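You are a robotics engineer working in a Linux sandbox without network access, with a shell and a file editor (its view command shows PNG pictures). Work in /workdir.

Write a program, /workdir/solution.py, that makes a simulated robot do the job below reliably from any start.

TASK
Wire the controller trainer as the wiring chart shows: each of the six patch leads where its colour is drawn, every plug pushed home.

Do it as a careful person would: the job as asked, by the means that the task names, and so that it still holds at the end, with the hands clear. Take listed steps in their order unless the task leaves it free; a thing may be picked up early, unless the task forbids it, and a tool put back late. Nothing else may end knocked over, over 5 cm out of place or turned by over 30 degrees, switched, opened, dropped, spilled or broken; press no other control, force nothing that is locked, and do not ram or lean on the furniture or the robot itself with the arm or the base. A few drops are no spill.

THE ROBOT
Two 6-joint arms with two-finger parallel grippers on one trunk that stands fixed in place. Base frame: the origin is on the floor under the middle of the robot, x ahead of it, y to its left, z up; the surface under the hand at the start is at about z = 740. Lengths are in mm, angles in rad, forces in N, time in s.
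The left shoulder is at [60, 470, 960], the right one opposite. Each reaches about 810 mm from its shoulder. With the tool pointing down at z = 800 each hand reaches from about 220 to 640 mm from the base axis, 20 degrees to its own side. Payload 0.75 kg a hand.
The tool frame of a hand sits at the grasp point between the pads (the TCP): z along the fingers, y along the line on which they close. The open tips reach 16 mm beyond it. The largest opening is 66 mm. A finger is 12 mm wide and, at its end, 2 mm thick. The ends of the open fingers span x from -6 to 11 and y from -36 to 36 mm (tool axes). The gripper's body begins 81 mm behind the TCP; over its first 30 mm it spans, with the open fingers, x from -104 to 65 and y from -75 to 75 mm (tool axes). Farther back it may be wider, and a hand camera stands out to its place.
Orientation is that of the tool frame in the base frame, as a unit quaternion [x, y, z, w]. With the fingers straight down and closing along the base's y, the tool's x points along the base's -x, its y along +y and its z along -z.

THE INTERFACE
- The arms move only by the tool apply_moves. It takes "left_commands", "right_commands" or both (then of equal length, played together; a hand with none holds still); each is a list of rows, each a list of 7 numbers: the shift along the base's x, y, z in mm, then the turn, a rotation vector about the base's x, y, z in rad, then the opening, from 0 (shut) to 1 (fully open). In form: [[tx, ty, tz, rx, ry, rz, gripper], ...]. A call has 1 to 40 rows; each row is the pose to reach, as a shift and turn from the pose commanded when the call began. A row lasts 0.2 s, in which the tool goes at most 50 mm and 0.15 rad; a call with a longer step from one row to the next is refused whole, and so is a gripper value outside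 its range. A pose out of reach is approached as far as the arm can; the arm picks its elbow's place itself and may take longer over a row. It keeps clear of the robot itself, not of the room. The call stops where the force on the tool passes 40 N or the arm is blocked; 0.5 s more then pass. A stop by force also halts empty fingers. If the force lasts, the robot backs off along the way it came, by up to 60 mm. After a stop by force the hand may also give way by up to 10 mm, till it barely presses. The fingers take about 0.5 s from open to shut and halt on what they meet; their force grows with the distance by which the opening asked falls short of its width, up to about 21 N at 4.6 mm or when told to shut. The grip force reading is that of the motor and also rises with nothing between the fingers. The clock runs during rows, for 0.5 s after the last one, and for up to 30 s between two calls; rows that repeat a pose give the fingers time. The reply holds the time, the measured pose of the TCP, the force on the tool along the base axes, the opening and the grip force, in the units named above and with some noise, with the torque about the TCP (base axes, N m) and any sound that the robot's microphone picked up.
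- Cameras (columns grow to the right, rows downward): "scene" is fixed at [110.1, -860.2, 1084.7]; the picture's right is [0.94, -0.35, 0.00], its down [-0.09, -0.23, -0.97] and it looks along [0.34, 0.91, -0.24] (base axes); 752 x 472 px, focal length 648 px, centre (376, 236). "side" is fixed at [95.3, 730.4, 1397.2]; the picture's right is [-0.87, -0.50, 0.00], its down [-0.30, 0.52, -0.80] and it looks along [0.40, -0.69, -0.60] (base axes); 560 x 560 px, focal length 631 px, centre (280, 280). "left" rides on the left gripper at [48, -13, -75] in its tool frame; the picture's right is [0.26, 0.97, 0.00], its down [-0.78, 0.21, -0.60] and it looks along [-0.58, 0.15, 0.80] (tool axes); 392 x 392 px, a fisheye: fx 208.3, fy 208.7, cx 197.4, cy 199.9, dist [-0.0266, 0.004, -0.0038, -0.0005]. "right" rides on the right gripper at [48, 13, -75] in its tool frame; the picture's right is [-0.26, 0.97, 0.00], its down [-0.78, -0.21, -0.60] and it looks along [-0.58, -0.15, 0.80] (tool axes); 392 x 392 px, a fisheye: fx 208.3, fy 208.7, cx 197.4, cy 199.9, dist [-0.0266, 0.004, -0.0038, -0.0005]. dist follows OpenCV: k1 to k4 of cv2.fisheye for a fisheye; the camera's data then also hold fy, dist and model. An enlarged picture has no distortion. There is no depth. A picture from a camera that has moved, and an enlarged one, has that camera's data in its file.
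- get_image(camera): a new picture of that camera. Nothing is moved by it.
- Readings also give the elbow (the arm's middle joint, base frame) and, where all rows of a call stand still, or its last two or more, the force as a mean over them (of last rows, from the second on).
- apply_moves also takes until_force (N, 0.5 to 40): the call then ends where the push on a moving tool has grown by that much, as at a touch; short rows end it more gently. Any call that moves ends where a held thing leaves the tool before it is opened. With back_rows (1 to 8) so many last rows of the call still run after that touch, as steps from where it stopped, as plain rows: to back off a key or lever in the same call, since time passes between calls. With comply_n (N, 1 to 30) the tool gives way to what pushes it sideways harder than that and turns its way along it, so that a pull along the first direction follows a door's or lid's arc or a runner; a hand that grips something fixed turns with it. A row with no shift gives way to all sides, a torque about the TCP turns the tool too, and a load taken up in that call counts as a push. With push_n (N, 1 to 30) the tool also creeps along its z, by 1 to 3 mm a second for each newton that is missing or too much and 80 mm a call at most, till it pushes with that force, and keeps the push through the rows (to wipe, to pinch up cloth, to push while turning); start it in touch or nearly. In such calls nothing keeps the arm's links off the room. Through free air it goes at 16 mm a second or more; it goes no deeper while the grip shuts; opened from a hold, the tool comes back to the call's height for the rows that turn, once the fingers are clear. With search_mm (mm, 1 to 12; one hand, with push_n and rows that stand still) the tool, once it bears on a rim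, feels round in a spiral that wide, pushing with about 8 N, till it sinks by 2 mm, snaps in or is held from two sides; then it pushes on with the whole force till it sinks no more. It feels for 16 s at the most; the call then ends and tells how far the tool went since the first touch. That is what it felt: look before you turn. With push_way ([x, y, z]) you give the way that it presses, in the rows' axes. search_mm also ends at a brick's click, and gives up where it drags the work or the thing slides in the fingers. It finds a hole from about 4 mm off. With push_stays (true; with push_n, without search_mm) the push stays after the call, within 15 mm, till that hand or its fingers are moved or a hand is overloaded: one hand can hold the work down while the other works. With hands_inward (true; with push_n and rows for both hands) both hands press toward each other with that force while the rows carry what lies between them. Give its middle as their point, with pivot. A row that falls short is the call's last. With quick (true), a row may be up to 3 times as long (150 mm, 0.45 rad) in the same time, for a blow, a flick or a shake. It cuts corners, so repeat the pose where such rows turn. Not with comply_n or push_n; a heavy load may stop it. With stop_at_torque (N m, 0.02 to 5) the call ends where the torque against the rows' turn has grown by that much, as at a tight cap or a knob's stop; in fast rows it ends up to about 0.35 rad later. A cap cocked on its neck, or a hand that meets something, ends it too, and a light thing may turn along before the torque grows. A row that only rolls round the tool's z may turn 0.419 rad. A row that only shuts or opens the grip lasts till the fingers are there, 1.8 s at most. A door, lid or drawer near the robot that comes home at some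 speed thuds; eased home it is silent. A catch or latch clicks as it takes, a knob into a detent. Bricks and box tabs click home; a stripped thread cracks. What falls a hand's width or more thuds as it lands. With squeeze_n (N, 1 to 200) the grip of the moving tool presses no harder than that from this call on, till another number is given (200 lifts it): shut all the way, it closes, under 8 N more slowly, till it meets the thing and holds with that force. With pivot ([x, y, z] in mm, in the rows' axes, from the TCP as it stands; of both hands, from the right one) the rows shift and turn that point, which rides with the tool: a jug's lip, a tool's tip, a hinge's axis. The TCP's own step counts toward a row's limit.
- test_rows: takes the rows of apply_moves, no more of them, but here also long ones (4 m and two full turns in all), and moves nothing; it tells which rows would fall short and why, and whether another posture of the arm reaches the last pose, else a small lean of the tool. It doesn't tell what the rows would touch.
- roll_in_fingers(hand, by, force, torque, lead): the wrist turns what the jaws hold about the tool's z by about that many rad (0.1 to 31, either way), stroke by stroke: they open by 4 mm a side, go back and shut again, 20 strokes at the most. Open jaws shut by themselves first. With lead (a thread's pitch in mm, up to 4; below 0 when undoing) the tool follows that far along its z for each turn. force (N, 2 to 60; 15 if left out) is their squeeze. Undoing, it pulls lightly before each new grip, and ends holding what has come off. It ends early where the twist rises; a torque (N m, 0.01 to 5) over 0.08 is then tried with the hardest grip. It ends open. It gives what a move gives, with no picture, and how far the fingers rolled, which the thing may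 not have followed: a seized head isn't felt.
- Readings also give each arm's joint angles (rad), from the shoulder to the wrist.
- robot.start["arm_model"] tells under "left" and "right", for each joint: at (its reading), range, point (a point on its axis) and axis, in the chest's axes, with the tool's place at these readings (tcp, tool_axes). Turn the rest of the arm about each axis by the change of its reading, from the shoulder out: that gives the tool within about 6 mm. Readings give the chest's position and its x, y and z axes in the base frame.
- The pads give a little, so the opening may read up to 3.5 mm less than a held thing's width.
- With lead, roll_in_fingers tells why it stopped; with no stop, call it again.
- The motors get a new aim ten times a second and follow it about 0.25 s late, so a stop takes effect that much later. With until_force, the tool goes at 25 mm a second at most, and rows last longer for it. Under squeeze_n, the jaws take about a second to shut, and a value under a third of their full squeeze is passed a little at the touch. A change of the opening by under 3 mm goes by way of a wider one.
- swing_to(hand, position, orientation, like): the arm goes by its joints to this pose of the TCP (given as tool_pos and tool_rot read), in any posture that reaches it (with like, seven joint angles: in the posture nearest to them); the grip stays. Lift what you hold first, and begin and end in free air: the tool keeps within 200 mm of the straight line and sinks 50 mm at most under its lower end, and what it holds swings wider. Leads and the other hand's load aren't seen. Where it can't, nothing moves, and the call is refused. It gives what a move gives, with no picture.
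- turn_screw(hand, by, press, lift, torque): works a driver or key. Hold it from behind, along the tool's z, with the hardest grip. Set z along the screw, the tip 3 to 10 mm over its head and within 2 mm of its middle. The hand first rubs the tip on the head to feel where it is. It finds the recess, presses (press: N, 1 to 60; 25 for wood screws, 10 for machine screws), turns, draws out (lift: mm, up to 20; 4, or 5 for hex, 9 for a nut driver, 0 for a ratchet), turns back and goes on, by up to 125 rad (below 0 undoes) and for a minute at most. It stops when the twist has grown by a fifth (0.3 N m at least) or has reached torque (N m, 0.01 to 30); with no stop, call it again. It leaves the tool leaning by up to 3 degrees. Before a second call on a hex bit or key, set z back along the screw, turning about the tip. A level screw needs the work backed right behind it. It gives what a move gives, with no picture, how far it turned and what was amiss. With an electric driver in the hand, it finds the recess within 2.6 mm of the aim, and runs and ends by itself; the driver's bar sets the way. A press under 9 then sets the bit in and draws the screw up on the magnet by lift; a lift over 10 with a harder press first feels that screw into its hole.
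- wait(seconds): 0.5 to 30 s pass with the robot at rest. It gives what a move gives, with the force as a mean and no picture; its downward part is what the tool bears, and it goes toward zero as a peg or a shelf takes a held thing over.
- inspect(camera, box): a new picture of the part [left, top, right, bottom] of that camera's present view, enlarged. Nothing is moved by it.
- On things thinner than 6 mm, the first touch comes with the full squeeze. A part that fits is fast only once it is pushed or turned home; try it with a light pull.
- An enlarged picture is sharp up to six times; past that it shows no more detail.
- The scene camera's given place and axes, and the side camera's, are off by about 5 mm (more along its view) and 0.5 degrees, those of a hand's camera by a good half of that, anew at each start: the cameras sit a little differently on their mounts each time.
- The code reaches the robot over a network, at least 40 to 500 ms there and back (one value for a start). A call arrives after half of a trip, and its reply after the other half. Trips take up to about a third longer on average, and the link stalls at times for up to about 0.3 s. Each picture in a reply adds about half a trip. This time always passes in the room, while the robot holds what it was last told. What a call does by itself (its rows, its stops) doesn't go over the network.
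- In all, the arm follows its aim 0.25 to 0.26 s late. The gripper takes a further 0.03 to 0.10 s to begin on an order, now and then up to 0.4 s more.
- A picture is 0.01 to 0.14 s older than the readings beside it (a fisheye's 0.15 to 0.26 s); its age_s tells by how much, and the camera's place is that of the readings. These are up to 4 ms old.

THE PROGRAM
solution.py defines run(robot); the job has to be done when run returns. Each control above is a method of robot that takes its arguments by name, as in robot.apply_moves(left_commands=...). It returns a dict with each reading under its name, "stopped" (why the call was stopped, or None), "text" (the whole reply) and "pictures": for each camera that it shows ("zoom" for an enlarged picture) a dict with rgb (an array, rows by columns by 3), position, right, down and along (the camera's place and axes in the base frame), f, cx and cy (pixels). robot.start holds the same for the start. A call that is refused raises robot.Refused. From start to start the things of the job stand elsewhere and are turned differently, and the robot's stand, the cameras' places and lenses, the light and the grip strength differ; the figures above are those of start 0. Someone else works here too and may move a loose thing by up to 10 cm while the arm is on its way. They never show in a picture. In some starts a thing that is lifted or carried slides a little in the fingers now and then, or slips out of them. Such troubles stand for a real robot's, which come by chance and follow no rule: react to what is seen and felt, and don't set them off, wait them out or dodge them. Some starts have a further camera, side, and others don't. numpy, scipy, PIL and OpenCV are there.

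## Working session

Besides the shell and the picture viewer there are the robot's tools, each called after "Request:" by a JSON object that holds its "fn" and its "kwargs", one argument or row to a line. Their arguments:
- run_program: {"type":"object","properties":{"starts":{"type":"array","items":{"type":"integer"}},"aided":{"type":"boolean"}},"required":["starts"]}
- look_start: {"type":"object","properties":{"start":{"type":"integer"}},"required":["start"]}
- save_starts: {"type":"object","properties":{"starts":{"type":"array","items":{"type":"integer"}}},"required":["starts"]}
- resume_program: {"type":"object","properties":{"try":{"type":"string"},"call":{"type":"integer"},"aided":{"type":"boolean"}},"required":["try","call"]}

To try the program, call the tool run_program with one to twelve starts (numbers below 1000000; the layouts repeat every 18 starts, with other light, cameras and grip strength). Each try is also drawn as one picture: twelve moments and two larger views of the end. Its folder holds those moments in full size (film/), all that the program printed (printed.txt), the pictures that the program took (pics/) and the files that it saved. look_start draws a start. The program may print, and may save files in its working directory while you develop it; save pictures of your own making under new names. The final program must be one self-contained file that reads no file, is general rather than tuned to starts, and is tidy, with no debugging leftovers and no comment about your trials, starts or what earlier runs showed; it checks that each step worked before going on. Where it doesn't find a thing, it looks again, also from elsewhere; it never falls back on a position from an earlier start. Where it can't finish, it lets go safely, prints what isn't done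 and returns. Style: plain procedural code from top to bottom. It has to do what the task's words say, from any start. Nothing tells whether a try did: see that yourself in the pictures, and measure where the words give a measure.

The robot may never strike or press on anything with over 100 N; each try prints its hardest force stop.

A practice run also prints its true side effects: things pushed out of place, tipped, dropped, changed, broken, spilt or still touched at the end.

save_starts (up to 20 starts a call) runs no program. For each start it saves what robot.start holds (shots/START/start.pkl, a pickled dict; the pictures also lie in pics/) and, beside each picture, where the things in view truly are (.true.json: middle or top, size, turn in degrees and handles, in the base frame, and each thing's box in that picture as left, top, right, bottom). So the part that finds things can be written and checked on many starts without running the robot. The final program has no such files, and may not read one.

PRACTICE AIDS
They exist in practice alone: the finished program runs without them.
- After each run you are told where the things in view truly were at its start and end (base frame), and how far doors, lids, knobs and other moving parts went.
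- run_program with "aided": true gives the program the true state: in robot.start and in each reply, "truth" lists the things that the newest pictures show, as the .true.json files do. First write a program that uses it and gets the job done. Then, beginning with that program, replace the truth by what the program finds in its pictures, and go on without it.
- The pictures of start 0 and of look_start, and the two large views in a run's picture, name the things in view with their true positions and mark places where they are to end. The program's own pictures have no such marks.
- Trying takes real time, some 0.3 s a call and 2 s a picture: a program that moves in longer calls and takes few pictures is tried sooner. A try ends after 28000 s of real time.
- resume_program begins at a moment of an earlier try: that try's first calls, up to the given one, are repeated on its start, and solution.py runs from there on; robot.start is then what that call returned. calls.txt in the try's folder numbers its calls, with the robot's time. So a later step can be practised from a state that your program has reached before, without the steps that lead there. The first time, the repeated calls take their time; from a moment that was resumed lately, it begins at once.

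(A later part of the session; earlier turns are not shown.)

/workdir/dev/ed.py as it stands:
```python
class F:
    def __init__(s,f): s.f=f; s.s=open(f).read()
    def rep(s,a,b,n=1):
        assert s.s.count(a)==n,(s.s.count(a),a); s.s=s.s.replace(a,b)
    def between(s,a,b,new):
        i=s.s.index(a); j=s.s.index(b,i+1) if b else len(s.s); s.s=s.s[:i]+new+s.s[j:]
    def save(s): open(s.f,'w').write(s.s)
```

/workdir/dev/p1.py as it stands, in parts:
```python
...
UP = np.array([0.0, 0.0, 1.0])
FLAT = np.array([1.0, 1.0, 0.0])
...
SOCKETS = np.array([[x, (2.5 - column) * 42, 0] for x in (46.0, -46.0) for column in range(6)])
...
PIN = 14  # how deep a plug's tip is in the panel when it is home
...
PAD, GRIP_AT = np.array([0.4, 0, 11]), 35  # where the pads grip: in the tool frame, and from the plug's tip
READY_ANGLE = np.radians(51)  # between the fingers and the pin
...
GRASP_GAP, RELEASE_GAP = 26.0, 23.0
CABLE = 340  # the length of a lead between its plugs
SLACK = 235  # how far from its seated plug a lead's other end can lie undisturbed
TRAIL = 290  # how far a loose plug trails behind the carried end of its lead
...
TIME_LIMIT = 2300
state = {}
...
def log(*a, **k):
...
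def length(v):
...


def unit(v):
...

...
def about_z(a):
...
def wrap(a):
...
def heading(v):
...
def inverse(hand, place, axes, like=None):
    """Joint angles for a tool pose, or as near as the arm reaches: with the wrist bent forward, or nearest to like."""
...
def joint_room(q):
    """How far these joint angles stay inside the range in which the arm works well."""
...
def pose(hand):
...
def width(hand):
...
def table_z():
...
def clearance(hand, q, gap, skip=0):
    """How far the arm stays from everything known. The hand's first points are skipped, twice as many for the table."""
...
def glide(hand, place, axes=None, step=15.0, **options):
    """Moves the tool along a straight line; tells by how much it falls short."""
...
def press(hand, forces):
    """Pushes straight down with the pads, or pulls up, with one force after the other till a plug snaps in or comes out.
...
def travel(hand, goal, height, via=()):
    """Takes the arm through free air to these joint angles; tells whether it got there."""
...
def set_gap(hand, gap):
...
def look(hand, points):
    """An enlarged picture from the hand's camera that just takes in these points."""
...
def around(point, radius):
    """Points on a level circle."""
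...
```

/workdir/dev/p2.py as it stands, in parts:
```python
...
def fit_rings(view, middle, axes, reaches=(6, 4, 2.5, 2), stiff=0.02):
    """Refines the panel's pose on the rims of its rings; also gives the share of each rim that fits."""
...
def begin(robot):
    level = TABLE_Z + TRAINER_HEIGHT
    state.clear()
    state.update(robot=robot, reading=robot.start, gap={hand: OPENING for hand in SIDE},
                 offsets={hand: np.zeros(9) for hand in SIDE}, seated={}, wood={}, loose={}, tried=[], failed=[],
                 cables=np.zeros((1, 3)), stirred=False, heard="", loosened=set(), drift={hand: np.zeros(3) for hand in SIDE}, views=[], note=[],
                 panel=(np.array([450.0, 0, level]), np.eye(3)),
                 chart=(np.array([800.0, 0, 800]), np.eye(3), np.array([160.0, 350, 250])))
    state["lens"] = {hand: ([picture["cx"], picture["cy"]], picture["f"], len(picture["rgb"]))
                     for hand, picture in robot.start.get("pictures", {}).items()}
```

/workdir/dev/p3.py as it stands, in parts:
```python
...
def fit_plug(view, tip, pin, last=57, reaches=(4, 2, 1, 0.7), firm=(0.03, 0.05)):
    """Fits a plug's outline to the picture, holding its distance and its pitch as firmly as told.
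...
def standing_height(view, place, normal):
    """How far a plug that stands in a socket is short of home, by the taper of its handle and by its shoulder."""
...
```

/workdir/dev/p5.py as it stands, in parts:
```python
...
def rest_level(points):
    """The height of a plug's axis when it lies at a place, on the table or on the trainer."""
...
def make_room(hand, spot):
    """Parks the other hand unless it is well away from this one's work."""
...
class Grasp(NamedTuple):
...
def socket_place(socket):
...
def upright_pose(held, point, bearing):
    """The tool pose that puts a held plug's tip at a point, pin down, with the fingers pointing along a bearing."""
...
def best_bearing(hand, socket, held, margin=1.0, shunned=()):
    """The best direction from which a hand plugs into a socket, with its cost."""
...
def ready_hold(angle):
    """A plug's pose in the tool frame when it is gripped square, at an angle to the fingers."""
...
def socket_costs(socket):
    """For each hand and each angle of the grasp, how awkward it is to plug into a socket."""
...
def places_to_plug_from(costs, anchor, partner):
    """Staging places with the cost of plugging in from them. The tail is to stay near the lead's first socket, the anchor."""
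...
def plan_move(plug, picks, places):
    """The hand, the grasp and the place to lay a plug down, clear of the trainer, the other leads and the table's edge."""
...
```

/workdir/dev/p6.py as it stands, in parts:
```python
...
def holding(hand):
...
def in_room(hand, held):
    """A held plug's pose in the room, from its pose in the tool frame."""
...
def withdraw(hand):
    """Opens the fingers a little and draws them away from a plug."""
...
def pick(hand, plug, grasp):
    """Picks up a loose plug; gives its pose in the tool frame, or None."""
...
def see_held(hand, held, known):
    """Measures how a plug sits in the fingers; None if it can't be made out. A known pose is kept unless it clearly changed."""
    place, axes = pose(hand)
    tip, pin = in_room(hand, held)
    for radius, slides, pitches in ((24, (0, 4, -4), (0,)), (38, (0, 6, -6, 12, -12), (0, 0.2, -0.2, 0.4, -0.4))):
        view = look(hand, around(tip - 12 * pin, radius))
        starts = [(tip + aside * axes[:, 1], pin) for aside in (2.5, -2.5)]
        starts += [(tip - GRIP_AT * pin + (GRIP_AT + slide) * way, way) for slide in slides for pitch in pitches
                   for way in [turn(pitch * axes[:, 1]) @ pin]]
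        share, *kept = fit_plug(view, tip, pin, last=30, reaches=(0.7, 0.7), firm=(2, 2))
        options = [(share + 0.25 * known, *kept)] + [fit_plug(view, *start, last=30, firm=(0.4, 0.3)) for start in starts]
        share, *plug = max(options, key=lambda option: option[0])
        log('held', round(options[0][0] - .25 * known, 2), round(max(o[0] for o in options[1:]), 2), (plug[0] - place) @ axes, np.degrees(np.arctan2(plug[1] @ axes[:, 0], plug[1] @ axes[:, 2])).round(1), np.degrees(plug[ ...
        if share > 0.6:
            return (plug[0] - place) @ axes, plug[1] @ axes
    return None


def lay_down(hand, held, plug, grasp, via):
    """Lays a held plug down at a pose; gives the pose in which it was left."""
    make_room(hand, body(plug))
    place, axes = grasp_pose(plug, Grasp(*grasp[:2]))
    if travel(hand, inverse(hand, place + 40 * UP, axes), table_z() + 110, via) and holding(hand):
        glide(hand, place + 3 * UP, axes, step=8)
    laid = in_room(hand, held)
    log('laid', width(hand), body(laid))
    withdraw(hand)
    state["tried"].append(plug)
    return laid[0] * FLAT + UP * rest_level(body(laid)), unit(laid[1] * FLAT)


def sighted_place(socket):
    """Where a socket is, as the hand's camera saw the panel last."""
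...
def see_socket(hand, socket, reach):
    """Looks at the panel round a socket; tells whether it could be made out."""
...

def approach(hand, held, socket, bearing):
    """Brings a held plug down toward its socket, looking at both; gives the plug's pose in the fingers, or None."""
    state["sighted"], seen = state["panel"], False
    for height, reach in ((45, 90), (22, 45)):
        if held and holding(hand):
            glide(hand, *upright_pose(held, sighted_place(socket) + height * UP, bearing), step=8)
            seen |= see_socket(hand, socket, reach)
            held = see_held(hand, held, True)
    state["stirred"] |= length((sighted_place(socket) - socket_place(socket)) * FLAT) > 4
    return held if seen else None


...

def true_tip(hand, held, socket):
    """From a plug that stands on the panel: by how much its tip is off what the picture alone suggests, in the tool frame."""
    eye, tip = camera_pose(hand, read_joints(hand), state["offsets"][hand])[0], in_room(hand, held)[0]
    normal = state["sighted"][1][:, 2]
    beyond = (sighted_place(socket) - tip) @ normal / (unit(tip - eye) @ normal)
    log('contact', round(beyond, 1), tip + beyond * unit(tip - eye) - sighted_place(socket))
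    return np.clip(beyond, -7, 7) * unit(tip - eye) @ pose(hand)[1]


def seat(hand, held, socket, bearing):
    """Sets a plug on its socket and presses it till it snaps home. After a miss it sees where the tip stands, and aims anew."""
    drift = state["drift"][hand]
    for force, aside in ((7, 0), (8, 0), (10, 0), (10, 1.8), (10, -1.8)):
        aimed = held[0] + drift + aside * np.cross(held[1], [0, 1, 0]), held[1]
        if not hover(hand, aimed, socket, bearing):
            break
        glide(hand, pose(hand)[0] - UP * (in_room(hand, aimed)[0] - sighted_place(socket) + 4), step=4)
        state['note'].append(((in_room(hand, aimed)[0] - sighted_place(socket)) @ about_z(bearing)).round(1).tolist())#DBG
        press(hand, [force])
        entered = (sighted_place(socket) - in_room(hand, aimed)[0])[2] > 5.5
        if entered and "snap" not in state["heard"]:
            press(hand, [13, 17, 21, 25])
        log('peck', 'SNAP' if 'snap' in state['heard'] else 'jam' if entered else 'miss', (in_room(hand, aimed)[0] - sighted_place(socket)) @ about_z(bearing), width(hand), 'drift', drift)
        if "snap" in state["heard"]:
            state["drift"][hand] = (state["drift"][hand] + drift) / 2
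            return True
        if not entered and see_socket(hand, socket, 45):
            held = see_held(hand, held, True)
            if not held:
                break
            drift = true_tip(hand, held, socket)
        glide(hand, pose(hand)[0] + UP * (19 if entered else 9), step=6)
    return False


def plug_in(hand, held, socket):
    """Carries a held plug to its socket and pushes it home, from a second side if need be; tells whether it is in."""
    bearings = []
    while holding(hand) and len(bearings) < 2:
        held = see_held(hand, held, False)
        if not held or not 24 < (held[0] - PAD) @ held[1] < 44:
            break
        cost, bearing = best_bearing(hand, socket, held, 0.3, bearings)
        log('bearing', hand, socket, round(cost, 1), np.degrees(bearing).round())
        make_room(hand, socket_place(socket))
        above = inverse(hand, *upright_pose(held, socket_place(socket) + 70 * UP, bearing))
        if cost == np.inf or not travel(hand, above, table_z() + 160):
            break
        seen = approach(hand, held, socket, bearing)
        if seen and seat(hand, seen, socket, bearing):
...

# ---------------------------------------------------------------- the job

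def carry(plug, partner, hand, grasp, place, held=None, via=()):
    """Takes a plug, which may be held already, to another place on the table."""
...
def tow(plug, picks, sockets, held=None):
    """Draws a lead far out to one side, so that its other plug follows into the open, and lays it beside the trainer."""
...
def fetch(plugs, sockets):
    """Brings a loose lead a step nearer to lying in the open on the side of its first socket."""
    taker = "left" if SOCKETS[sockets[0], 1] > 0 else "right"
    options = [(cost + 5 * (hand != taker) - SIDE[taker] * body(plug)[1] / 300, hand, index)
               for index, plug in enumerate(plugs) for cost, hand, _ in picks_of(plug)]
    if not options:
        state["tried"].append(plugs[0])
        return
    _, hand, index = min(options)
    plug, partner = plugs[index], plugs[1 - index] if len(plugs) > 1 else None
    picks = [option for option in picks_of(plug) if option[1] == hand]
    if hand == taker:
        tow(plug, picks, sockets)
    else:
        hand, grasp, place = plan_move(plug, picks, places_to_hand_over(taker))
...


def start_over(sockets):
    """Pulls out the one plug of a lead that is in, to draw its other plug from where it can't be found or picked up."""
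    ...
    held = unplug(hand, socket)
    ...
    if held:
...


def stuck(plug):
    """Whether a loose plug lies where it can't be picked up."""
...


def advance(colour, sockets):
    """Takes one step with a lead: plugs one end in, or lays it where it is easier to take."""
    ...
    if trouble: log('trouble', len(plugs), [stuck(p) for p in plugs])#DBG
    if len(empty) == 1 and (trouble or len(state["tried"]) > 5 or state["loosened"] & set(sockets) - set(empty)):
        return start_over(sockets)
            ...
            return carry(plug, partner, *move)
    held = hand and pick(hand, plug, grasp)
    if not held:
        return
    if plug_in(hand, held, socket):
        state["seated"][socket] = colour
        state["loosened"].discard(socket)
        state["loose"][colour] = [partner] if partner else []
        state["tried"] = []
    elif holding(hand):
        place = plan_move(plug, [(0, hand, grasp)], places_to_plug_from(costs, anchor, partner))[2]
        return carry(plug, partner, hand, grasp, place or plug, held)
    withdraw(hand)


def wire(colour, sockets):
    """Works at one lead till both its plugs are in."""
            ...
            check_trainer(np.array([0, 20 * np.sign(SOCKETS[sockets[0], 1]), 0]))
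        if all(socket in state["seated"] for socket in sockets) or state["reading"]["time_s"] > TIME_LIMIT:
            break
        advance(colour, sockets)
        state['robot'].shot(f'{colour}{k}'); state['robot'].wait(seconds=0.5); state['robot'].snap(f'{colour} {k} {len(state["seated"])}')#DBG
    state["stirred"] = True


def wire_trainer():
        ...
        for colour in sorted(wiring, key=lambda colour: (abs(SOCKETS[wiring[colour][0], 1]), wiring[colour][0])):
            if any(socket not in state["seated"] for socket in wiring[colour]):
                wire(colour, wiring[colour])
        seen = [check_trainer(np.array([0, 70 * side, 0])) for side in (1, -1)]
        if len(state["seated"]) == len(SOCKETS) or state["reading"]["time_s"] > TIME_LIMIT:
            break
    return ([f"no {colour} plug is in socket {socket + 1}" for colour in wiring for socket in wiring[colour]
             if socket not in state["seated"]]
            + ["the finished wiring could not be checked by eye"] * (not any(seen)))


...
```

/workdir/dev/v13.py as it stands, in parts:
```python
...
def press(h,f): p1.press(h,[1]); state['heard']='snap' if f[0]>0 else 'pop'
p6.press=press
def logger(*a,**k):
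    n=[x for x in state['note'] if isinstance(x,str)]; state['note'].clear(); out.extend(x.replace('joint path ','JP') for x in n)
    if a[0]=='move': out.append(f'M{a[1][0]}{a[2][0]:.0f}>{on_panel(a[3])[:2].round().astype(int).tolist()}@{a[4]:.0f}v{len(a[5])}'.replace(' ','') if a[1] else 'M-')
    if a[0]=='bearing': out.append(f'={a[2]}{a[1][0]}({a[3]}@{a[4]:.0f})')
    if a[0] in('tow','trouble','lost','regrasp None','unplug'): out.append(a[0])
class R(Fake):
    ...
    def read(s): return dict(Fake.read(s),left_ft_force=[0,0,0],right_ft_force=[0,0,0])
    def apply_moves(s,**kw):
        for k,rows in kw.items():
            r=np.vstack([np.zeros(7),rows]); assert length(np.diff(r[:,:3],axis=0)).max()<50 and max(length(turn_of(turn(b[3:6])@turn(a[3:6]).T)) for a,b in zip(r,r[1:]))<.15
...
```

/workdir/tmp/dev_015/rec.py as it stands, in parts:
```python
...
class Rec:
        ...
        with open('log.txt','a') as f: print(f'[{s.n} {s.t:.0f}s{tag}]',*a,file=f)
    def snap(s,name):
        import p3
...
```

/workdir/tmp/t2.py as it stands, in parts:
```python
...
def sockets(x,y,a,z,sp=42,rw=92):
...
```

```bash
cd /workdir/dev; cat > e22.py <<'E'
from ed import F
f=F('p6.py')
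f.rep('''        options = [(share + 0.25 * known, *kept)] + [fit_plug(view, *start, last=30, firm=(0.4, 0.3)) for start in starts]
        share, *plug = max(options, key=lambda option: option[0])
''','''        options = [(share + 0.25 * known, *kept)] + [fit_plug(view, *start, last=30, firm=(0.4, 0.3)) for start in starts]
        share, *plug = max(options, key=lambda option: option[0] - (abs(option[2] @ axes[:, 1]) > 0.13))
''')
f.rep('''        if share > 0.6:
            return (plug[0] - place) @ axes''','''        if share > 0.6 and abs(plug[1] @ axes[:, 1]) <= 0.13:
            return (plug[0] - place) @ axes''')
f.rep('''def lay_down(hand, held, plug, grasp, via):''','''def bring(hand, goal, height, via=()):
    """Carries a held plug through free air; tells whether it got there. A taut cable may have tugged at the other plug."""
    arrived = travel(hand, goal, height, via)
    if length(np.multiply(state["reading"][hand + "_ft_force"], FLAT)) > 14:
        log('TAUT', state["reading"][hand + "_ft_force"])
        state["stirred"] = True
        state["loosened"] |= {socket for socket, colour in state["seated"].items() if colour == state["colour"]}
    return arrived and holding(hand)


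def lay_down(hand, held, plug, grasp, via):''')
f.rep('''    if travel(hand, inverse(hand, place + 40 * UP, axes), table_z() + 110, via) and holding(hand):''','''    if bring(hand, inverse(hand, place + 40 * UP, axes), table_z() + 110, via):''')
f.between('def approach(','def true_tip(','''def approach(hand, held, socket, bearing, offset):
    """Brings a held plug down toward its socket, or beside it, looking at both; gives its pose in the fingers, or None."""
    state["sighted"], seen = state["panel"], False
    for height, reach in ((45, 90), (22, 45)):
        if held and holding(hand):
            glide(hand, *upright_pose(held, sighted_place(socket) + offset + height * UP, bearing), step=8)
            seen |= see_socket(hand, socket, reach)
            held = see_held(hand, held, True)
    state["stirred"] |= length((sighted_place(socket) - socket_place(socket)) * FLAT) > 4
    return held if seen else None


def side_step(hand, held, socket, bearing):
    """From which side a plug next slides to a socket that a cable gets in the way of: an offset, or zero for from above."""
    tries = state["pinched"].count(socket)
    offsets = [SWEEP * about_z(bearing + angle)[:, 0] for angle in (np.pi, 1.4, -1.4, 0)]
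    offsets = [offset for offset in offsets if all(
        clearance(hand, q, 12) > 3 and joint_room(q) > 0.02 for share in (1, -0.7)
        for q in [inverse(hand, *upright_pose(held, socket_place(socket) + share * offset, bearing))])]
    return offsets[(tries - 1) % len(offsets)] if tries and offsets else np.zeros(3)


def sweep(hand, held, socket, bearing, offset):
    """Sets a held plug's tip down beside its socket and slides it past the hole, to shove cables away."""
    aside = 5 * np.cross(unit(offset), UP)
    for point in (offset + 6 * UP, offset - 2 * UP, aside - 2 * UP, aside - 0.7 * offset - 2 * UP, 3 * UP - 0.4 * offset):
        glide(hand, *upright_pose(held, sighted_place(socket) + point, bearing), step=5)
        log('sweep', (in_room(hand, held)[0] - sighted_place(socket)) @ about_z(bearing), state["reading"][hand + "_ft_force"], view=look(hand, around(sighted_place(socket), 45)))


def hover(hand, held, socket, bearing):
    """Brings a held plug's tip to just over the middle of its socket; tells whether it got there."""
    error = np.zeros(3)
    for step, (height, damping) in enumerate(((4 if socket in state["pinched"] else 8, 0), (4, 0.2), *[(3.5, 0.6)] * 4)):
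        glide(hand, *upright_pose(held, sighted_place(socket) + height * UP + damping * error * FLAT, bearing), step=8)
        if not step:
            see_socket(hand, socket, 45)
        error = in_room(hand, held)[0] - sighted_place(socket)
        log('aim', height, error @ about_z(bearing))
        if length(error * FLAT) < 0.8 and error[2] < 7:
            break
    return holding(hand) and length(error * FLAT) < 3


''')
f.between('def seat(','# ---------------------------------------------------------------- the job','''def seat(hand, held, socket, bearing):
    """Sets a plug on its socket and presses it till it snaps home. After a miss it sees where the tip stands, and aims anew."""
    drift, stray = state["drift"][hand], np.zeros(3)
    for force, aside in ((7, 0), (8, 0), (10, 0), (10, 1.8), (10, -1.8)):
        aimed = held[0] + drift + stray + aside * np.cross(held[1], [0, 1, 0]), held[1]
        if not hover(hand, aimed, socket, bearing):
            break
        glide(hand, pose(hand)[0] - UP * (in_room(hand, aimed)[0] - sighted_place(socket) + 4), step=4)
        state['note'].append(((in_room(hand, aimed)[0] - sighted_place(socket)) @ about_z(bearing)).round(1).tolist())#DBG
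        press(hand, [force])
        error = in_room(hand, aimed)[0] - sighted_place(socket)
        entered = error[2] < -2.8
        if not entered and see_socket(hand, socket, 45):
            held = see_held(hand, held, True) or held
            seen = true_tip(hand, held, socket)
            entered = seen @ held[1] < -2.2
            if not entered:
                drift, stray = seen, np.clip(0.3 * stray + 0.6 * (error * FLAT) @ pose(hand)[1], -3, 3)
        if entered and "snap" not in state["heard"]:
            press(hand, [13, 17, 21, 25])
        log('peck', 'SNAP' if 'snap' in state['heard'] else 'jam' if entered else 'miss', (in_room(hand, aimed)[0] - sighted_place(socket)) @ about_z(bearing), width(hand), 'drift', drift, 'stray', stray)
        if "snap" in state["heard"]:
            state["drift"][hand] = (state["drift"][hand] + drift) / 2
            return True
        glide(hand, pose(hand)[0] + UP * (np.clip((sighted_place(socket) - in_room(hand, aimed)[0])[2], 0, PIN) + 7), step=6)
    return False


def is_home(hand, socket):
    """Whether a plug that stands between the open fingers is down on the panel."""
    view = look(hand, around(sighted_place(socket) + 15 * UP, 45))
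    middle, axes, _ = fit_rings(view, *state["sighted"], reaches=(3, 2, 1.5), stiff=0.05)
    height = standing_height(view, middle + axes @ SOCKETS[socket], axes[:, 2])
    log('standing', socket, state['seated'][socket], height, 'true', state['robot'].height(socket), view=view, panel=(middle, axes))
    height = state['robot'].height(socket) or height#DBG
    return height < 1.4


def pull_out(hand, socket):
    """Grips the seated plug that stands between the fingers and pulls it out; tells whether it has it."""
    set_gap(hand, 0)
    place = pose(hand)[0]
    state["stirred"] = True
    if holding(hand):
        state["loosened"].add(socket)
        press(hand, np.linspace(-12, -26, 10))
        log('unplugged', state['heard'], width(hand))
    if holding(hand) and pose(hand)[0][2] - place[2] > PIN - 3:
        del state["seated"][socket]
        glide(hand, place + 75 * UP, step=8)
    return holding(hand) and socket not in state["seated"]


def plug_in(hand, held, socket):
    """Carries a held plug to its socket, pushes it home and lets go; tells whether it is in.

    After a failure it tries from another direction. A plug that springs back off a cable under it is pulled out again.
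    """
    bearings = []
    while holding(hand) and len(bearings) < 2:
        held = see_held(hand, held, False)
        if not held or not 24 < (held[0] - PAD) @ held[1] < 44:
            break
        cost, bearing = best_bearing(hand, socket, held, 0.3, bearings)
        offset = side_step(hand, held, socket, bearing)
        log('bearing', hand, socket, round(cost, 1), np.degrees(bearing).round(), offset)
        make_room(hand, socket_place(socket))
        above = inverse(hand, *upright_pose(held, socket_place(socket) + offset + 70 * UP, bearing))
        if cost == np.inf or not bring(hand, above, table_z() + 160):
            break
        seen = approach(hand, held, socket, bearing, offset)
        if seen and offset.any():
            sweep(hand, seen, socket, bearing, offset)
        if seen and seat(hand, seen, socket, bearing):
            state["seated"][socket] = state["colour"]
            state["loosened"].discard(socket)
            set_gap(hand, RELEASE_GAP)
            if is_home(hand, socket):
                return True
            state["pinched"].append(socket)
            if state["pinched"].count(socket) > 5 or not pull_out(hand, socket):
                return socket in state["seated"]
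            held = seen
        else:
            state["stirred"] = True
            bearings.append(bearing)
            glide(hand, pose(hand)[0] + 55 * UP, step=8)
    return False


def reach_for(hand, socket):
    """Puts the open fingers round a seated plug; tells whether they got there."""
    held, state["sighted"] = ready_hold(READY_ANGLE), state["panel"]
    cost, bearing = best_bearing(hand, socket, held, 0.3)
    place, axes = upright_pose(held, socket_place(socket) - PIN * UP, bearing)
    way = unit(UP / 3 - axes[:, 2])
    make_room(hand, place)
    set_gap(hand, GRASP_GAP)
    if cost == np.inf or not travel(hand, inverse(hand, place + 80 * way, axes), table_z() + 160):
        return False
    for back in (55, 28, 0, 0):
        place = upright_pose(held, sighted_place(socket) - PIN * UP, bearing)[0]
        short = glide(hand, place + back * way, axes, step=6)
        if back:
            see_socket(hand, socket, 35 + back)
    log('unplug', socket, round(short, 1))
    return short < 5


''')
f.between('def start_over','def stuck','''def nearer_hand(socket):
    return "left" if SOCKETS[socket, 1] > 0 else "right"


def start_over(sockets):
    """Pulls out the one plug of a lead that is in, to draw its other plug from where it can't be found or picked up."""
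    socket = next(socket for socket in sockets if socket in state["seated"])
    hand = nearer_hand(socket)
    state.update(tried=[], failed=[])
    if reach_for(hand, socket) and pull_out(hand, socket):
        plug = socket_place(socket), np.array([1.0, 0, 0])
        tow(plug, [(0, hand, Grasp(READY_ANGLE, np.pi))], sockets, ready_hold(READY_ANGLE))
    else:
        withdraw(hand)


def make_sure(socket):
    """Takes a close look at a plug that may have come loose, and plugs it in anew if it has."""
    hand = nearer_hand(socket)
    if reach_for(hand, socket):
        if is_home(hand, socket):
            state["loosened"].discard(socket)
        elif pull_out(hand, socket):
            plug = socket_place(socket), np.array([1.0, 0, 0])
            return deliver(hand, ready_hold(READY_ANGLE), socket, plug, Grasp(READY_ANGLE, np.pi), None, socket_place(socket))
    withdraw(hand)


def deliver(hand, held, socket, plug, grasp, partner, anchor):
    """Plugs a held plug in, or else lays it down where it can be taken anew."""
    if plug_in(hand, held, socket):
        state["loose"][state["colour"]] = [partner] if partner else state["loose"][state["colour"]][:1]
        state["tried"] = []
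    elif holding(hand):
        places = places_to_plug_from(socket_costs(socket), anchor, partner)
        place = plan_move(plug, [(0, hand, grasp)], places)[2] or min(places, key=lambda option: option[0])[1]
        return carry(plug, partner, hand, grasp, place, held)
    withdraw(hand)


''')
f.rep('''    taker = "left" if SOCKETS[sockets[0], 1] > 0 else "right"
''','''    taker = nearer_hand(sockets[0])
''')
f.rep(''' or len(state["tried"]) > 5 or state["loosened"] & set(sockets) - set(empty)):''',''' or len(state["tried"]) > 5):''')
f.between('''    held = hand and pick(hand, plug, grasp)
    if not held:''','def wire(colour','''    held = hand and pick(hand, plug, grasp)
    if held:
        deliver(hand, held, socket, plug, grasp, partner, anchor)


def unsure(sockets):
    """Those of some sockets whose plugs are in but may have come loose."""
    return [socket for socket in sockets if socket in state["seated"] and socket in state["loosened"]]


def is_done(sockets):
    return all(socket in state["seated"] for socket in sockets) and not unsure(sockets)


''')
f.rep('''        if all(socket in state["seated"] for socket in sockets) or state["reading"]["time_s"] > TIME_LIMIT:
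            break
        advance(colour, sockets)
''','''        if is_done(sockets) or state["reading"]["time_s"] > TIME_LIMIT:
            break
        if all(socket in state["seated"] for socket in sockets):
            make_sure(unsure(sockets)[0])
        else:
            advance(colour, sockets)
''')
f.rep('''            if any(socket not in state["seated"] for socket in wiring[colour]):
''','''            if not is_done(wiring[colour]):
''')
f.rep('''        if len(state["seated"]) == len(SOCKETS) or state''','''        if is_done(range(len(SOCKETS))) or state''')
f.rep('''    return ([f"no {colour} plug is in socket {socket + 1}" for colour in wiring for socket in wiring[colour]
             if socket not in state["seated"]]
''','''    return ([f"no {colour} plug is surely home in socket {socket + 1}" for colour in wiring for socket in wiring[colour]
             if not is_done([socket]) or state["pinched"].count(socket) > 5]
''')
f.save()
f=F('p1.py')
f.rep('SLACK = 235 ','SWEEP = 18  # how far beside its socket a plug is set down, to shove a cable out of its way\nSLACK = 235 ')
f.save()
f=F('p2.py')
f.rep('loosened=set(),','loosened=set(), pinched=[],')
f.save()
f=F('rec.py')
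f.rep('''    def snap(s,name):''','''    def height(s,socket):
        import p5
        p=p5.socket_place(socket); T=[t for t in s.truth or [] if t['name']==p5.state['seated'][socket]+' plug' and p5.length(np.array(t['centre'])-p-[0,0,15])<25]
        return round((sum(T[0]['foot_top_z'])+T[0]['centre'][2]-776-833-805)/3,1)+.01 if T else None
    def snap(s,name):''')
f.save()
E
python e22.py; python undefined.py p6; python t15.py 019 | head -70
```

```text
unused: ['functools', 'NamedTuple', 'run']
18 (-0.3,0.2,-4.4 z-5 b-12) (1.8,1.8,2.0 z-1 b-2) (2.7,2.4,-0.1 z-1 b-2) (1.0,-0.7,-1.5 z-1 b-5) (0.9,1.2,-0.2 z-1 b-4) (1.4,1.3,0.1 z-1 b-3) (0.5,2.6,0.2 z-1 b-3) (1.4,0.3,0.6 z-1 b-2) (-1.0,0.0,-3.3 z-4 b-10) (1.6,1.6,2.1 z-1 b-2) (0.3,1.9,-2.2 z-1 b-6) (0.5,2.6,-0.1 z-1 b-6) (1.3,1.7,0.6 z0 b-5) (1.2,1.5,-0.9 z-1 b-7) (2.1,0.8,-0.1 z-1 b-0) (2.2,2.5,0.1 z-1 b0) (-2.2,0.8,-4.2 z-5 b-8) (2.3,2.5,3.2 z-1 b-0) (0.5,0.4,0.1 z-1 b0) (0.7,-0.3,-5.5 z-6 b-17) (1.2,2.3,1.7 z-1 b-1)
20 (0.7,-0.3,-1.7 z-2 b-4) (0.5,-1.3,1.3 z0 b0) (0.8,0.2,-0.7 z-1 b-1) (-1.7,-0.3,-3.2 z-4 b-8) (1.6,1.3,2.9 z-1 b-1) (0.5,-0.8,-1.2 z-2 b-3) (1.6,1.3,0.5 z-1 b-1)
22 
24 (0.8,2.8,-0.5 z-1 b-1) (0.8,0.9,-1.1 z-2 b-3) (0.9,2.2,0.6 z-1 b-1)
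27 (0.8,-0.5,-1.9 z-1 b-4) (-0.3,-1.0,0.4 z0 b-3) (0.5,-0.1,-4.0 z-5 b-13) (1.3,-0.9,1.7 z-1 b-4) (0.4,0.1,1.1 z0 b-2) (0.7,0.0,-1.8 z-2 b-6) (1.7,2.6,1.1 z-1 b-2) (-0.3,-0.3,-4.0 z-5 b-16) (1.2,1.0,1.1 z-1 b-2) (1.1,0.5,-0.2 z-1 b-3) (1.1,-0.3,-5.0 z-5 b-18) (0.1,0.2,1.2 z-1 b-2)
28 (0.9,-0.6,-1.9 z-2 b-5) (0.4,1.1,1.3 z-1 b-2) (-0.3,-0.2,-3.6 z-4 b-9) (1.0,-1.9,2.6 z-1 b-1) (-1.3,-0.3,-3.5 z-4 b-8) (1.5,1.7,3.2 z-1 b-1) (1.2,0.8,-0.0 z-1 b-1) (-0.1,0.2,-0.2 z-1 b-1) (1.6,2.2,0.8 z-1 b-0) (0.0,-0.4,-4.6 z-5 b-10) (0.9,2.4,3.3 z-1 b-0) (1.6,1.9,1.9 z-1 b1) (-0.9,-0.0,-5.2 z-6 b-10) (2.8,2.8,3.6 z-1 b0)
30 (0.5,0.0,-2.7 z-2 b-6) (2.5,0.3,1.4 z-1 b-2) (0.4,1.7,0.9 z0 b-2) (-1.8,-0.6,-5.1 z-5 b-12) (2.2,0.7,1.8 z-1 b-4) (-0.0,0.2,-1.5 z-2 b-4) (0.5,-3.1,1.1 z-1 b-1) (0.8,-0.5,-1.8 z-1 b-3) (0.1,0.4,-3.0 z-4 b-10) (1.5,2.1,2.3 z-1 b-2) (2.2,2.4,1.4 z1 b1) (0.4,-0.9,-0.5 z0 b-0) (-0.9,0.6,-5.4 z-6 b-12) (2.8,-1.3,2.6 z-1 b-1) (2.0,-0.1,-1.7 z-2 b-5) (1.6,0.3,-1.1 z-2 b-2)
31 (-0.1,0.5,-1.5 z-1 b-4) (-0.0,0.4,-1.1 z-2 b-6) (1.2,2.5,0.1 z-1 b-3) (-0.6,0.3,-4.2 z-5 b-12) (0.9,2.0,2.1 z0 b-2) (0.5,-0.0,0.1 z0 b-1) (-0.8,0.3,-4.5 z-4 b-11) (0.5,0.9,-1.4 z-2 b-5) (2.4,3.1,1.3 z0 b-2) (0.7,0.8,0.4 z-1 b-1) (1.1,1.8,-0.0 z-1 b-1) (-1.4,-0.3,-3.7 z-5 b-13) (1.8,2.1,1.7 z-1 b-1) (0.9,2.2,-0.1 z-1 b-1) (1.4,0.5,0.1 z-1 b0) (-0.5,0.2,-3.8 z-4 b-12) (2.5,1.9,2.0 z-1 b-0)
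32 (0.8,0.5,-4.8 z-5 b-10) (2.5,-0.6,2.4 z-1 b-2) (-1.5,0.2,-4.3 z-5 b-10) (0.7,-0.8,3.0 z0 b-1)
33 (0.6,-0.0,-2.2 z-2 b-6) (1.3,2.2,1.0 z-1 b-2) (-0.6,0.1,-3.4 z-4 b-12) (1.2,1.9,2.7 z1 b1) (0.2,0.4,-1.7 z-1 b-3)
34 
35 (0.7,-0.2,-1.4 z-2 b-2) (-2.6,0.1,-1.8 z-3 b-6) (2.7,-1.2,2.6 z-1 b-1) (1.7,0.8,1.0 z1 b2) (1.6,-1.2,-1.0 z0 b0) (1.1,-0.9,-1.3 z-2 b-4) (1.4,-2.8,2.5 z1 b1) (0.5,-1.1,-1.3 z0 b-2) (0.8,-1.2,-0.9 z-2 b-4) (0.2,-0.2,0.5 z-1 b-1) (1.6,-1.4,-0.1 z-1 b-2) (-1.0,-0.2,-1.9 z-3 b-7) (2.4,-1.9,2.4 z-1 b-1) (-0.2,0.4,-3.3 z-4 b-10) (1.8,-0.4,2.3 z-1 b-0)
```

```bash
cd /workdir/dev; cat > e23.py <<'E'
from ed import F
f=F('p6.py')
f.rep('''            seen = true_tip(hand, held, socket)
            entered = seen @ held[1] < -2.2
            if not entered:
                drift, stray = seen, np.clip(0.3 * stray + 0.6 * (error * FLAT) @ pose(hand)[1], -3, 3)
''','''            drift = true_tip(hand, held, socket)
            stray = np.clip(0.3 * stray + 0.6 * (error * FLAT) @ pose(hand)[1], -3, 3)
''')
f.rep('''    state["stirred"] = True
    if holding(hand):
        state["loosened"].add(socket)
''','''    state["stirred"] = True
    state["loosened"].add(socket)
    if holding(hand):
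''')
f.rep('''[partner] if partner else state["loose"][state["colour"]][:1]''','''[partner] if partner else []''')
f.rep('''        glide(hand, place + 3 * UP, axes, step=8)
    laid = in_room''','''        glide(hand, place + 3 * UP, axes, step=8)
    elif holding(hand):
        sink(hand)
    laid = in_room''')
f.rep('''def lay_down(hand, held''','''def sink(hand):
    """Goes straight down till a held plug is just over what lies under it, or till the hand meets something."""
    place = pose(hand)[0]
    glide(hand, place * FLAT + UP * min(place[2], rest_level(place) + 25), until_force=15)


def lay_down(hand, held''')
f.rep('''        place = pose(hand)[0]
        glide(hand, place * FLAT + UP * (rest_level(place) + 25), until_force=15)
        withdraw(hand)''','''        sink(hand)
        withdraw(hand)''')
f.save()
f=F('v13.py')
f.rep("p6.press=press\n","""p6.press=press
import random
p6.is_home=lambda h,s: s not in (3,1,6,10) or state['pinched'].count(s)>1
def pull(h,s): set_gap(h,0); del state['seated'][s]; glide(h,pose(h)[0]+75*UP); return True
p6.pull_out=pull; p6.look=lambda *a:None
""")
f.rep("out.append(f'={a[2]}{a[1][0]}({a[3]}@{a[4]:.0f})')","out.append(f'={a[2]}{a[1][0]}({a[3]}@{a[4]:.0f})'+(f'o{np.degrees(wrap(heading(a[5])-np.radians(a[4]))):.0f}' if a[5].any() else ''))")
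f.rep("def apply_moves(s,**kw):\n","def apply_moves(s,until_force=None,**kw):\n")
f.save()
E
python e23.py; python undefined.py p6; (timeout 560 python v13.py 0 1 4 7 9 12 > ../tmp/v1.txt 2>&1 & timeout 560 python v13.py 2 5 8 11 14 15 > ../tmp/v2.txt 2>&1; wait); cat ../tmp/v1.txt ../tmp/v2.txt | cut -c1-330
```

```text
unused: ['functools', 'NamedTuple', 'run']
start 0 [479.  16. 790.] 5 10775
   yellow =2l(0.3@-73) =8l(0.2@-105) 
   black =3r(0.5@73) =3r(0.5@73)o-180 =3r(0.5@73)o81 Mr90>[-150,-120]@-80v0 =7l(0.2@-110) 
   blue Ml90>[-50,210]@0v0 =1l(0.2@-83) =1l(0.2@-83)o-180 =1l(0.2@-83)o81 =9l(0.9@9) 
   white Mr90>[-90,-185]@0v0 =4r(0.3@73) =11r(0.2@110) 
   red Mr115>[-170,-80]@100v1 tow Ml115>[30,340]@100v3 =0l(0.2@-92) =6l(0.2@-105) =6l(0.2@-105)o180 =6l(0.2@-105)o80 
   green Ml65>[-150,-80]@-40v2 tow Mr65>[30,-340]@-60v2 =5r(0.4@83) =10r(0.8@5) =10r(0.8@5)o180 =10r(0.8@5)o80 
   undo unplug tow Mr51>[30,-340]@-60v1
   19 s cpu 825 s rows
start 1 [413.  18. 787.] 1 8314
   yellow =2l(0.2@-96) =8l(0.2@14) 
   black =3r(0.3@83) =3r(0.3@83)o180 =3r(0.3@83)o80 =7r(1.7@-5) 
   blue Ml90>[-10,210]@-20v0 =1l(0.2@-105) =1l(0.2@-105)o180 =1l(0.2@-105)o80 =9l(0.4@5) 
   white Mr90>[70,-235]@20v0 =4r(0.2@96) =11r(0.2@133) 
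   red Mr90>[-150,0]@40v1 tow Ml90>[110,300]@40v2 =0l(0.2@-110) =6l(0.3@-105) =6l(0.3@-105)o180 =6l(0.3@-105)o80 
   green Ml90>[-150,-80]@-60v2 tow Mr90>[70,-340]@-60v2 =5r(0.2@105) =10r(1.0@0) =10r(1.0@0)o-180 =10r(1.0@0)o80 
   undo unplug tow Mr51>[70,-340]@-60v1
   19 s cpu 792 s rows
start 4 [392.  76. 791.] 4 8478
   yellow =2l(0.2@28) =8l(0.2@37) 
   black =3r(0.4@83) =3r(0.4@83)o180 =3r(0.4@83)o80 Mr115>[-10,-210]@0v0 =7r(2.4@14) 
   blue =1l(0.2@-124) =1l(0.2@-124)o-180 =1l(0.2@-124)o80 =9l(0.2@23) 
   white Mr90>[70,-260]@0v0 =4r(0.2@92) =11r(0.2@128) 
   red Mr90>[-130,-200]@100v0 tow Ml115>[70,340]@100v3 =0l(0.2@-128) =6l(0.3@-105) =6l(0.3@-105)o180 =6l(0.3@-105)o80 
   green Ml90>[-150,-80]@-20v2 tow Mr90>[70,-340]@-60v2 =5r(0.2@101) =10r(0.9@5) =10r(0.9@5)o180 =10r(0.9@5)o80 
   undo unplug tow Mr51>[70,-340]@-60v1
   17 s cpu 817 s rows
start 7 [470.  67. 790.] 7 10443
   yellow =2l(0.2@9) =8l(0.2@23) 
   black =3r(0.7@69) =3r(0.7@69)o180 =3r(0.7@69)o80 =7r(2.3@18) 
   blue Ml90>[-10,235]@0v0 =1l(0.2@-96) =1l(0.2@-96)o180 =1l(0.2@-96)o80 =9l(0.5@14) 
   white Mr65>[70,-260]@0v0 =4r(0.5@73) =11r(0.2@105) 
   red Mr90>[-170,-40]@80v1 tow Ml90>[110,340]@100v2 =0l(0.2@-101) =6l(0.3@-96) =6l(0.3@-96)o180 =6l(0.3@-96)o80 
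   green Ml90>[-170,-80]@-60v2 tow Mr90>[30,-340]@-60v2 =5r(0.7@73) =10r(1.1@9) =10r(1.1@9)o-180 =10r(1.1@9)o80 
   undo unplug tow Mr51>[110,-300]@-20v1
   17 s cpu 829 s rows
start 9 [372.  -5. 788.] -6 6636
   yellow =2l(0.3@-101) =8l(0.2@14) 
   black =3r(0.3@105) =3r(0.3@105)o-180 =3r(0.3@105)o81 Mr50>[30,-210]@20v0 =7r(1.6@-9) 
   blue Ml90>[70,210]@-80v0 =1l(0.2@-110) =1l(0.2@-110)o180 =1l(0.2@-110)o80 =9l(0.3@0) 
   white Mr90>[70,-235]@60v0 =4r(0.3@115) =11r(0.2@119) 
   red Mr90>[-130,40]@20v1 tow Ml90>[70,340]@60v2 =0l(0.2@-115) =6l(0.2@-115) =6l(0.2@-115)o-180 =6l(0.2@-115)o81 
   green Ml115>[-150,40]@-40v1 tow Mr90>[70,-340]@-80v2 =5r(0.2@115) =10r(1.5@-5) =10r(1.5@-5)o-180 =10r(1.5@-5)o81 
   undo unplug tow Mr51>[70,-340]@-80v1
   20 s cpu 835 s rows
start 12 [ 487. -138.  791.] -3 8490
   yellow =2r(0.2@87) Ml115>[-150,80]@80v0 =8r(0.2@-28) 
   black =3r(0.2@92) =3r(0.2@92)o180 =3r(0.2@92)o80 =7r(0.2@-18) 
   blue Ml65>[-90,235]@60v0 =1l(1.5@-60) =1l(1.5@-60)o-180 =1l(1.5@-60)o81 =9r(0.2@101) 
   white Mr90>[-50,-210]@0v0 =4r(0.2@96) =11r(0.1@133) 
   red Mr90>[-170,120]@80v2 tow Ml115>[-10,340]@60v2 =0l(0.8@-69) =6l(0.3@-83) =6l(0.3@-83)o-180 =6l(0.3@-83)o81 
   green Ml90>[-170,200]@-80v0 tow Mr115>[70,-340]@-80v3 =5r(0.2@101) =10r(1.1@-5) =10r(1.1@-5)o-180 =10r(1.1@-5)o81 
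   undo unplug tow Mr51>[110,-300]@-40v1
   18 s cpu 850 s rows
start 2 [475. -21. 791.] 1 9846
   yellow =2l(0.4@-18) =8l(0.2@-5) 
   black =3r(0.3@73) =3r(0.3@73)o-180 =3r(0.3@73)o81 =7r(1.0@0) 
   blue =1l(0.4@-78) =1l(0.4@-78)o-180 =1l(0.4@-78)o80 =9l(1.1@5) 
   white Mr90>[-50,-210]@60v0 =4r(0.2@83) =11r(0.2@119) 
   red Mr115>[-170,-80]@100v1 tow Ml115>[70,340]@80v3 =0l(0.2@-87) =6l(0.2@-105) =6l(0.2@-105)o180 =6l(0.2@-105)o80 
   green Ml50>[-150,-120]@-60v2 tow Mr65>[70,-340]@-60v2 =5r(0.2@92) =10r(1.0@0) =10r(1.0@0)o-180 =10r(1.0@0)o80 
   undo unplug tow Mr51>[70,-340]@-60v1
   17 s cpu 794 s rows
start 5 [ 472. -133.  791.] -11 11429
   yellow =2r(0.2@92) Ml65>[70,235]@-20v0 =8l(0.7@-32) 
   black =3r(0.2@96) =3r(0.2@96)o-180 =3r(0.2@96)o80 =7r(0.3@-14) 
   blue Ml65>[-130,160]@20v0 =1l(1.6@-69) =1l(1.6@-69)o-180 =1l(1.6@-69)o80 =9r(0.3@96) 
   white Mr90>[-50,-210]@0v0 =4r(0.2@105) =11r(0.2@124) 
   red Mr115>[-170,40]@100v1 tow Ml115>[-10,340]@40v2 =0l(0.8@-69) =6l(0.2@-87) =6l(0.2@-87)o180 =6l(0.2@-87)o80 
   green Ml90>[-170,120]@-80v1 tow Mr90>[70,-340]@-80v3 =5r(0.2@110) =10r(1.0@-9) =10r(1.0@-9)o180 =10r(1.0@-9)o80 
   undo unplug tow Mr51>[70,-340]@-80v1
   19 s cpu 845 s rows
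start 8 [456. -41. 793.] 2 12144
   yellow trouble tow Ml90>[30,210]@-80v1 =2l(0.4@-18) =8l(0.2@-101) 
   black Mr90>[70,-210]@60v0 =3r(0.2@87) =3r(0.2@87)o-180 =3r(0.2@87)o80 =7r(0.7@-5) 
   blue Ml90>[-90,185]@20v0 =1l(0.2@-83) =1l(0.2@-83)o-180 =1l(0.2@-83)o81 =9r(0.2@110) 
   white Mr90>[-10,-235]@60v0 =4r(0.2@96) =11r(0.2@128) 
   red Mr90>[-170,40]@80v2 tow Ml90>[30,340]@80v2 =0l(0.2@-92) =6l(0.2@-110) =6l(0.2@-110)o180 =6l(0.2@-110)o80 
   green Ml50>[-150,-120]@-60v2 tow Mr65>[70,-340]@-60v2 =5r(0.2@101) =10r(1.1@0) =10r(1.1@0)o-180 =10r(1.1@0)o80 
   undo unplug tow Mr51>[70,-340]@-60v1
   22 s cpu 892 s rows
start 11 [502. -94. 790.] -1 9492
   yellow =2l(1.0@-41) =8l(0.6@-28) 
   black =3r(0.2@78) =3r(0.2@78)o180 =3r(0.2@78)o80 =7r(0.4@-5) 
   blue Ml90>[-90,185]@20v0 =1l(1.2@-64) =1l(1.2@-64)o180 =1l(1.2@-64)o80 =9r(0.2@105) 
   white Mr65>[70,-210]@60v0 =4r(0.2@87) =11r(0.2@119) 
   red Mr65>[-150,200]@80v2 tow Ml90>[-10,340]@80v1 =0l(0.5@-69) =6l(0.2@-92) =6l(0.2@-92)o-180 =6l(0.2@-92)o81 
   green Ml65>[-170,0]@-80v1 tow Mr65>[30,-340]@-80v2 =5r(0.2@92) =10r(1.0@0) =10r(1.0@0)o-180 =10r(1.0@0)o80 
   undo unplug tow Mr51>[110,-300]@-40v1
   18 s cpu 844 s rows
start 14 [437. -91. 790.] 1 9261
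   yellow =2l(0.7@-73) =8l(0.3@-28) 
   black =3r(0.2@101) =3r(0.2@101)o180 =3r(0.2@101)o80 =7r(0.3@-9) 
   blue Ml90>[-90,235]@60v0 =1l(0.5@-78) =1l(0.5@-78)o-180 =1l(0.5@-78)o80 =9r(0.2@105) 
   white Mr90>[-10,-210]@60v0 =4r(0.2@105) =11r(0.2@133) 
   red Mr90>[-150,160]@80v1 tow Ml90>[30,340]@80v1 =0l(0.3@-83) =6l(0.2@-105) =6l(0.2@-105)o180 =6l(0.2@-105)o80 
   green Ml90>[-150,200]@-80v0 tow Mr115>[70,-340]@-80v3 =5r(0.2@110) =10r(1.0@0) =10r(1.0@0)o-180 =10r(1.0@0)o80 
   undo unplug tow Mr51>[70,-340]@-60v1
   19 s cpu 825 s rows
start 15 [410.  19. 791.] -8 8750
   yellow Ml65>[70,210]@-80v0 =2l(0.2@-96) Ml90>[70,235]@0v0 =8l(0.2@18) 
   black =3r(0.2@92) =3r(0.2@92)o180 =3r(0.2@92)o80 Mr115>[30,-210]@20v0 =7r(2.3@0) 
   blue Ml90>[70,260]@0v0 =1l(0.2@-101) =1l(0.2@-101)o-180 =1l(0.2@-101)o80 =9l(0.2@5) 
   white Mr90>[30,-210]@20v0 =4r(0.2@101) =11r(0.2@128) 
   red Mr90>[-150,0]@20v1 tow Ml90>[110,300]@20v2 =0l(0.2@-105) =6l(0.2@-119) =6l(0.2@-119)o180 =6l(0.2@-119)o80 
   green Ml90>[-150,0]@-40v1 tow Mr90>[70,-340]@-80v2 =5r(0.2@110) =10r(1.0@-9) =10r(1.0@-9)o180 =10r(1.0@-9)o80 
   undo unplug tow Mr51>[70,-340]@-80v1
   20 s cpu 872 s rows
```

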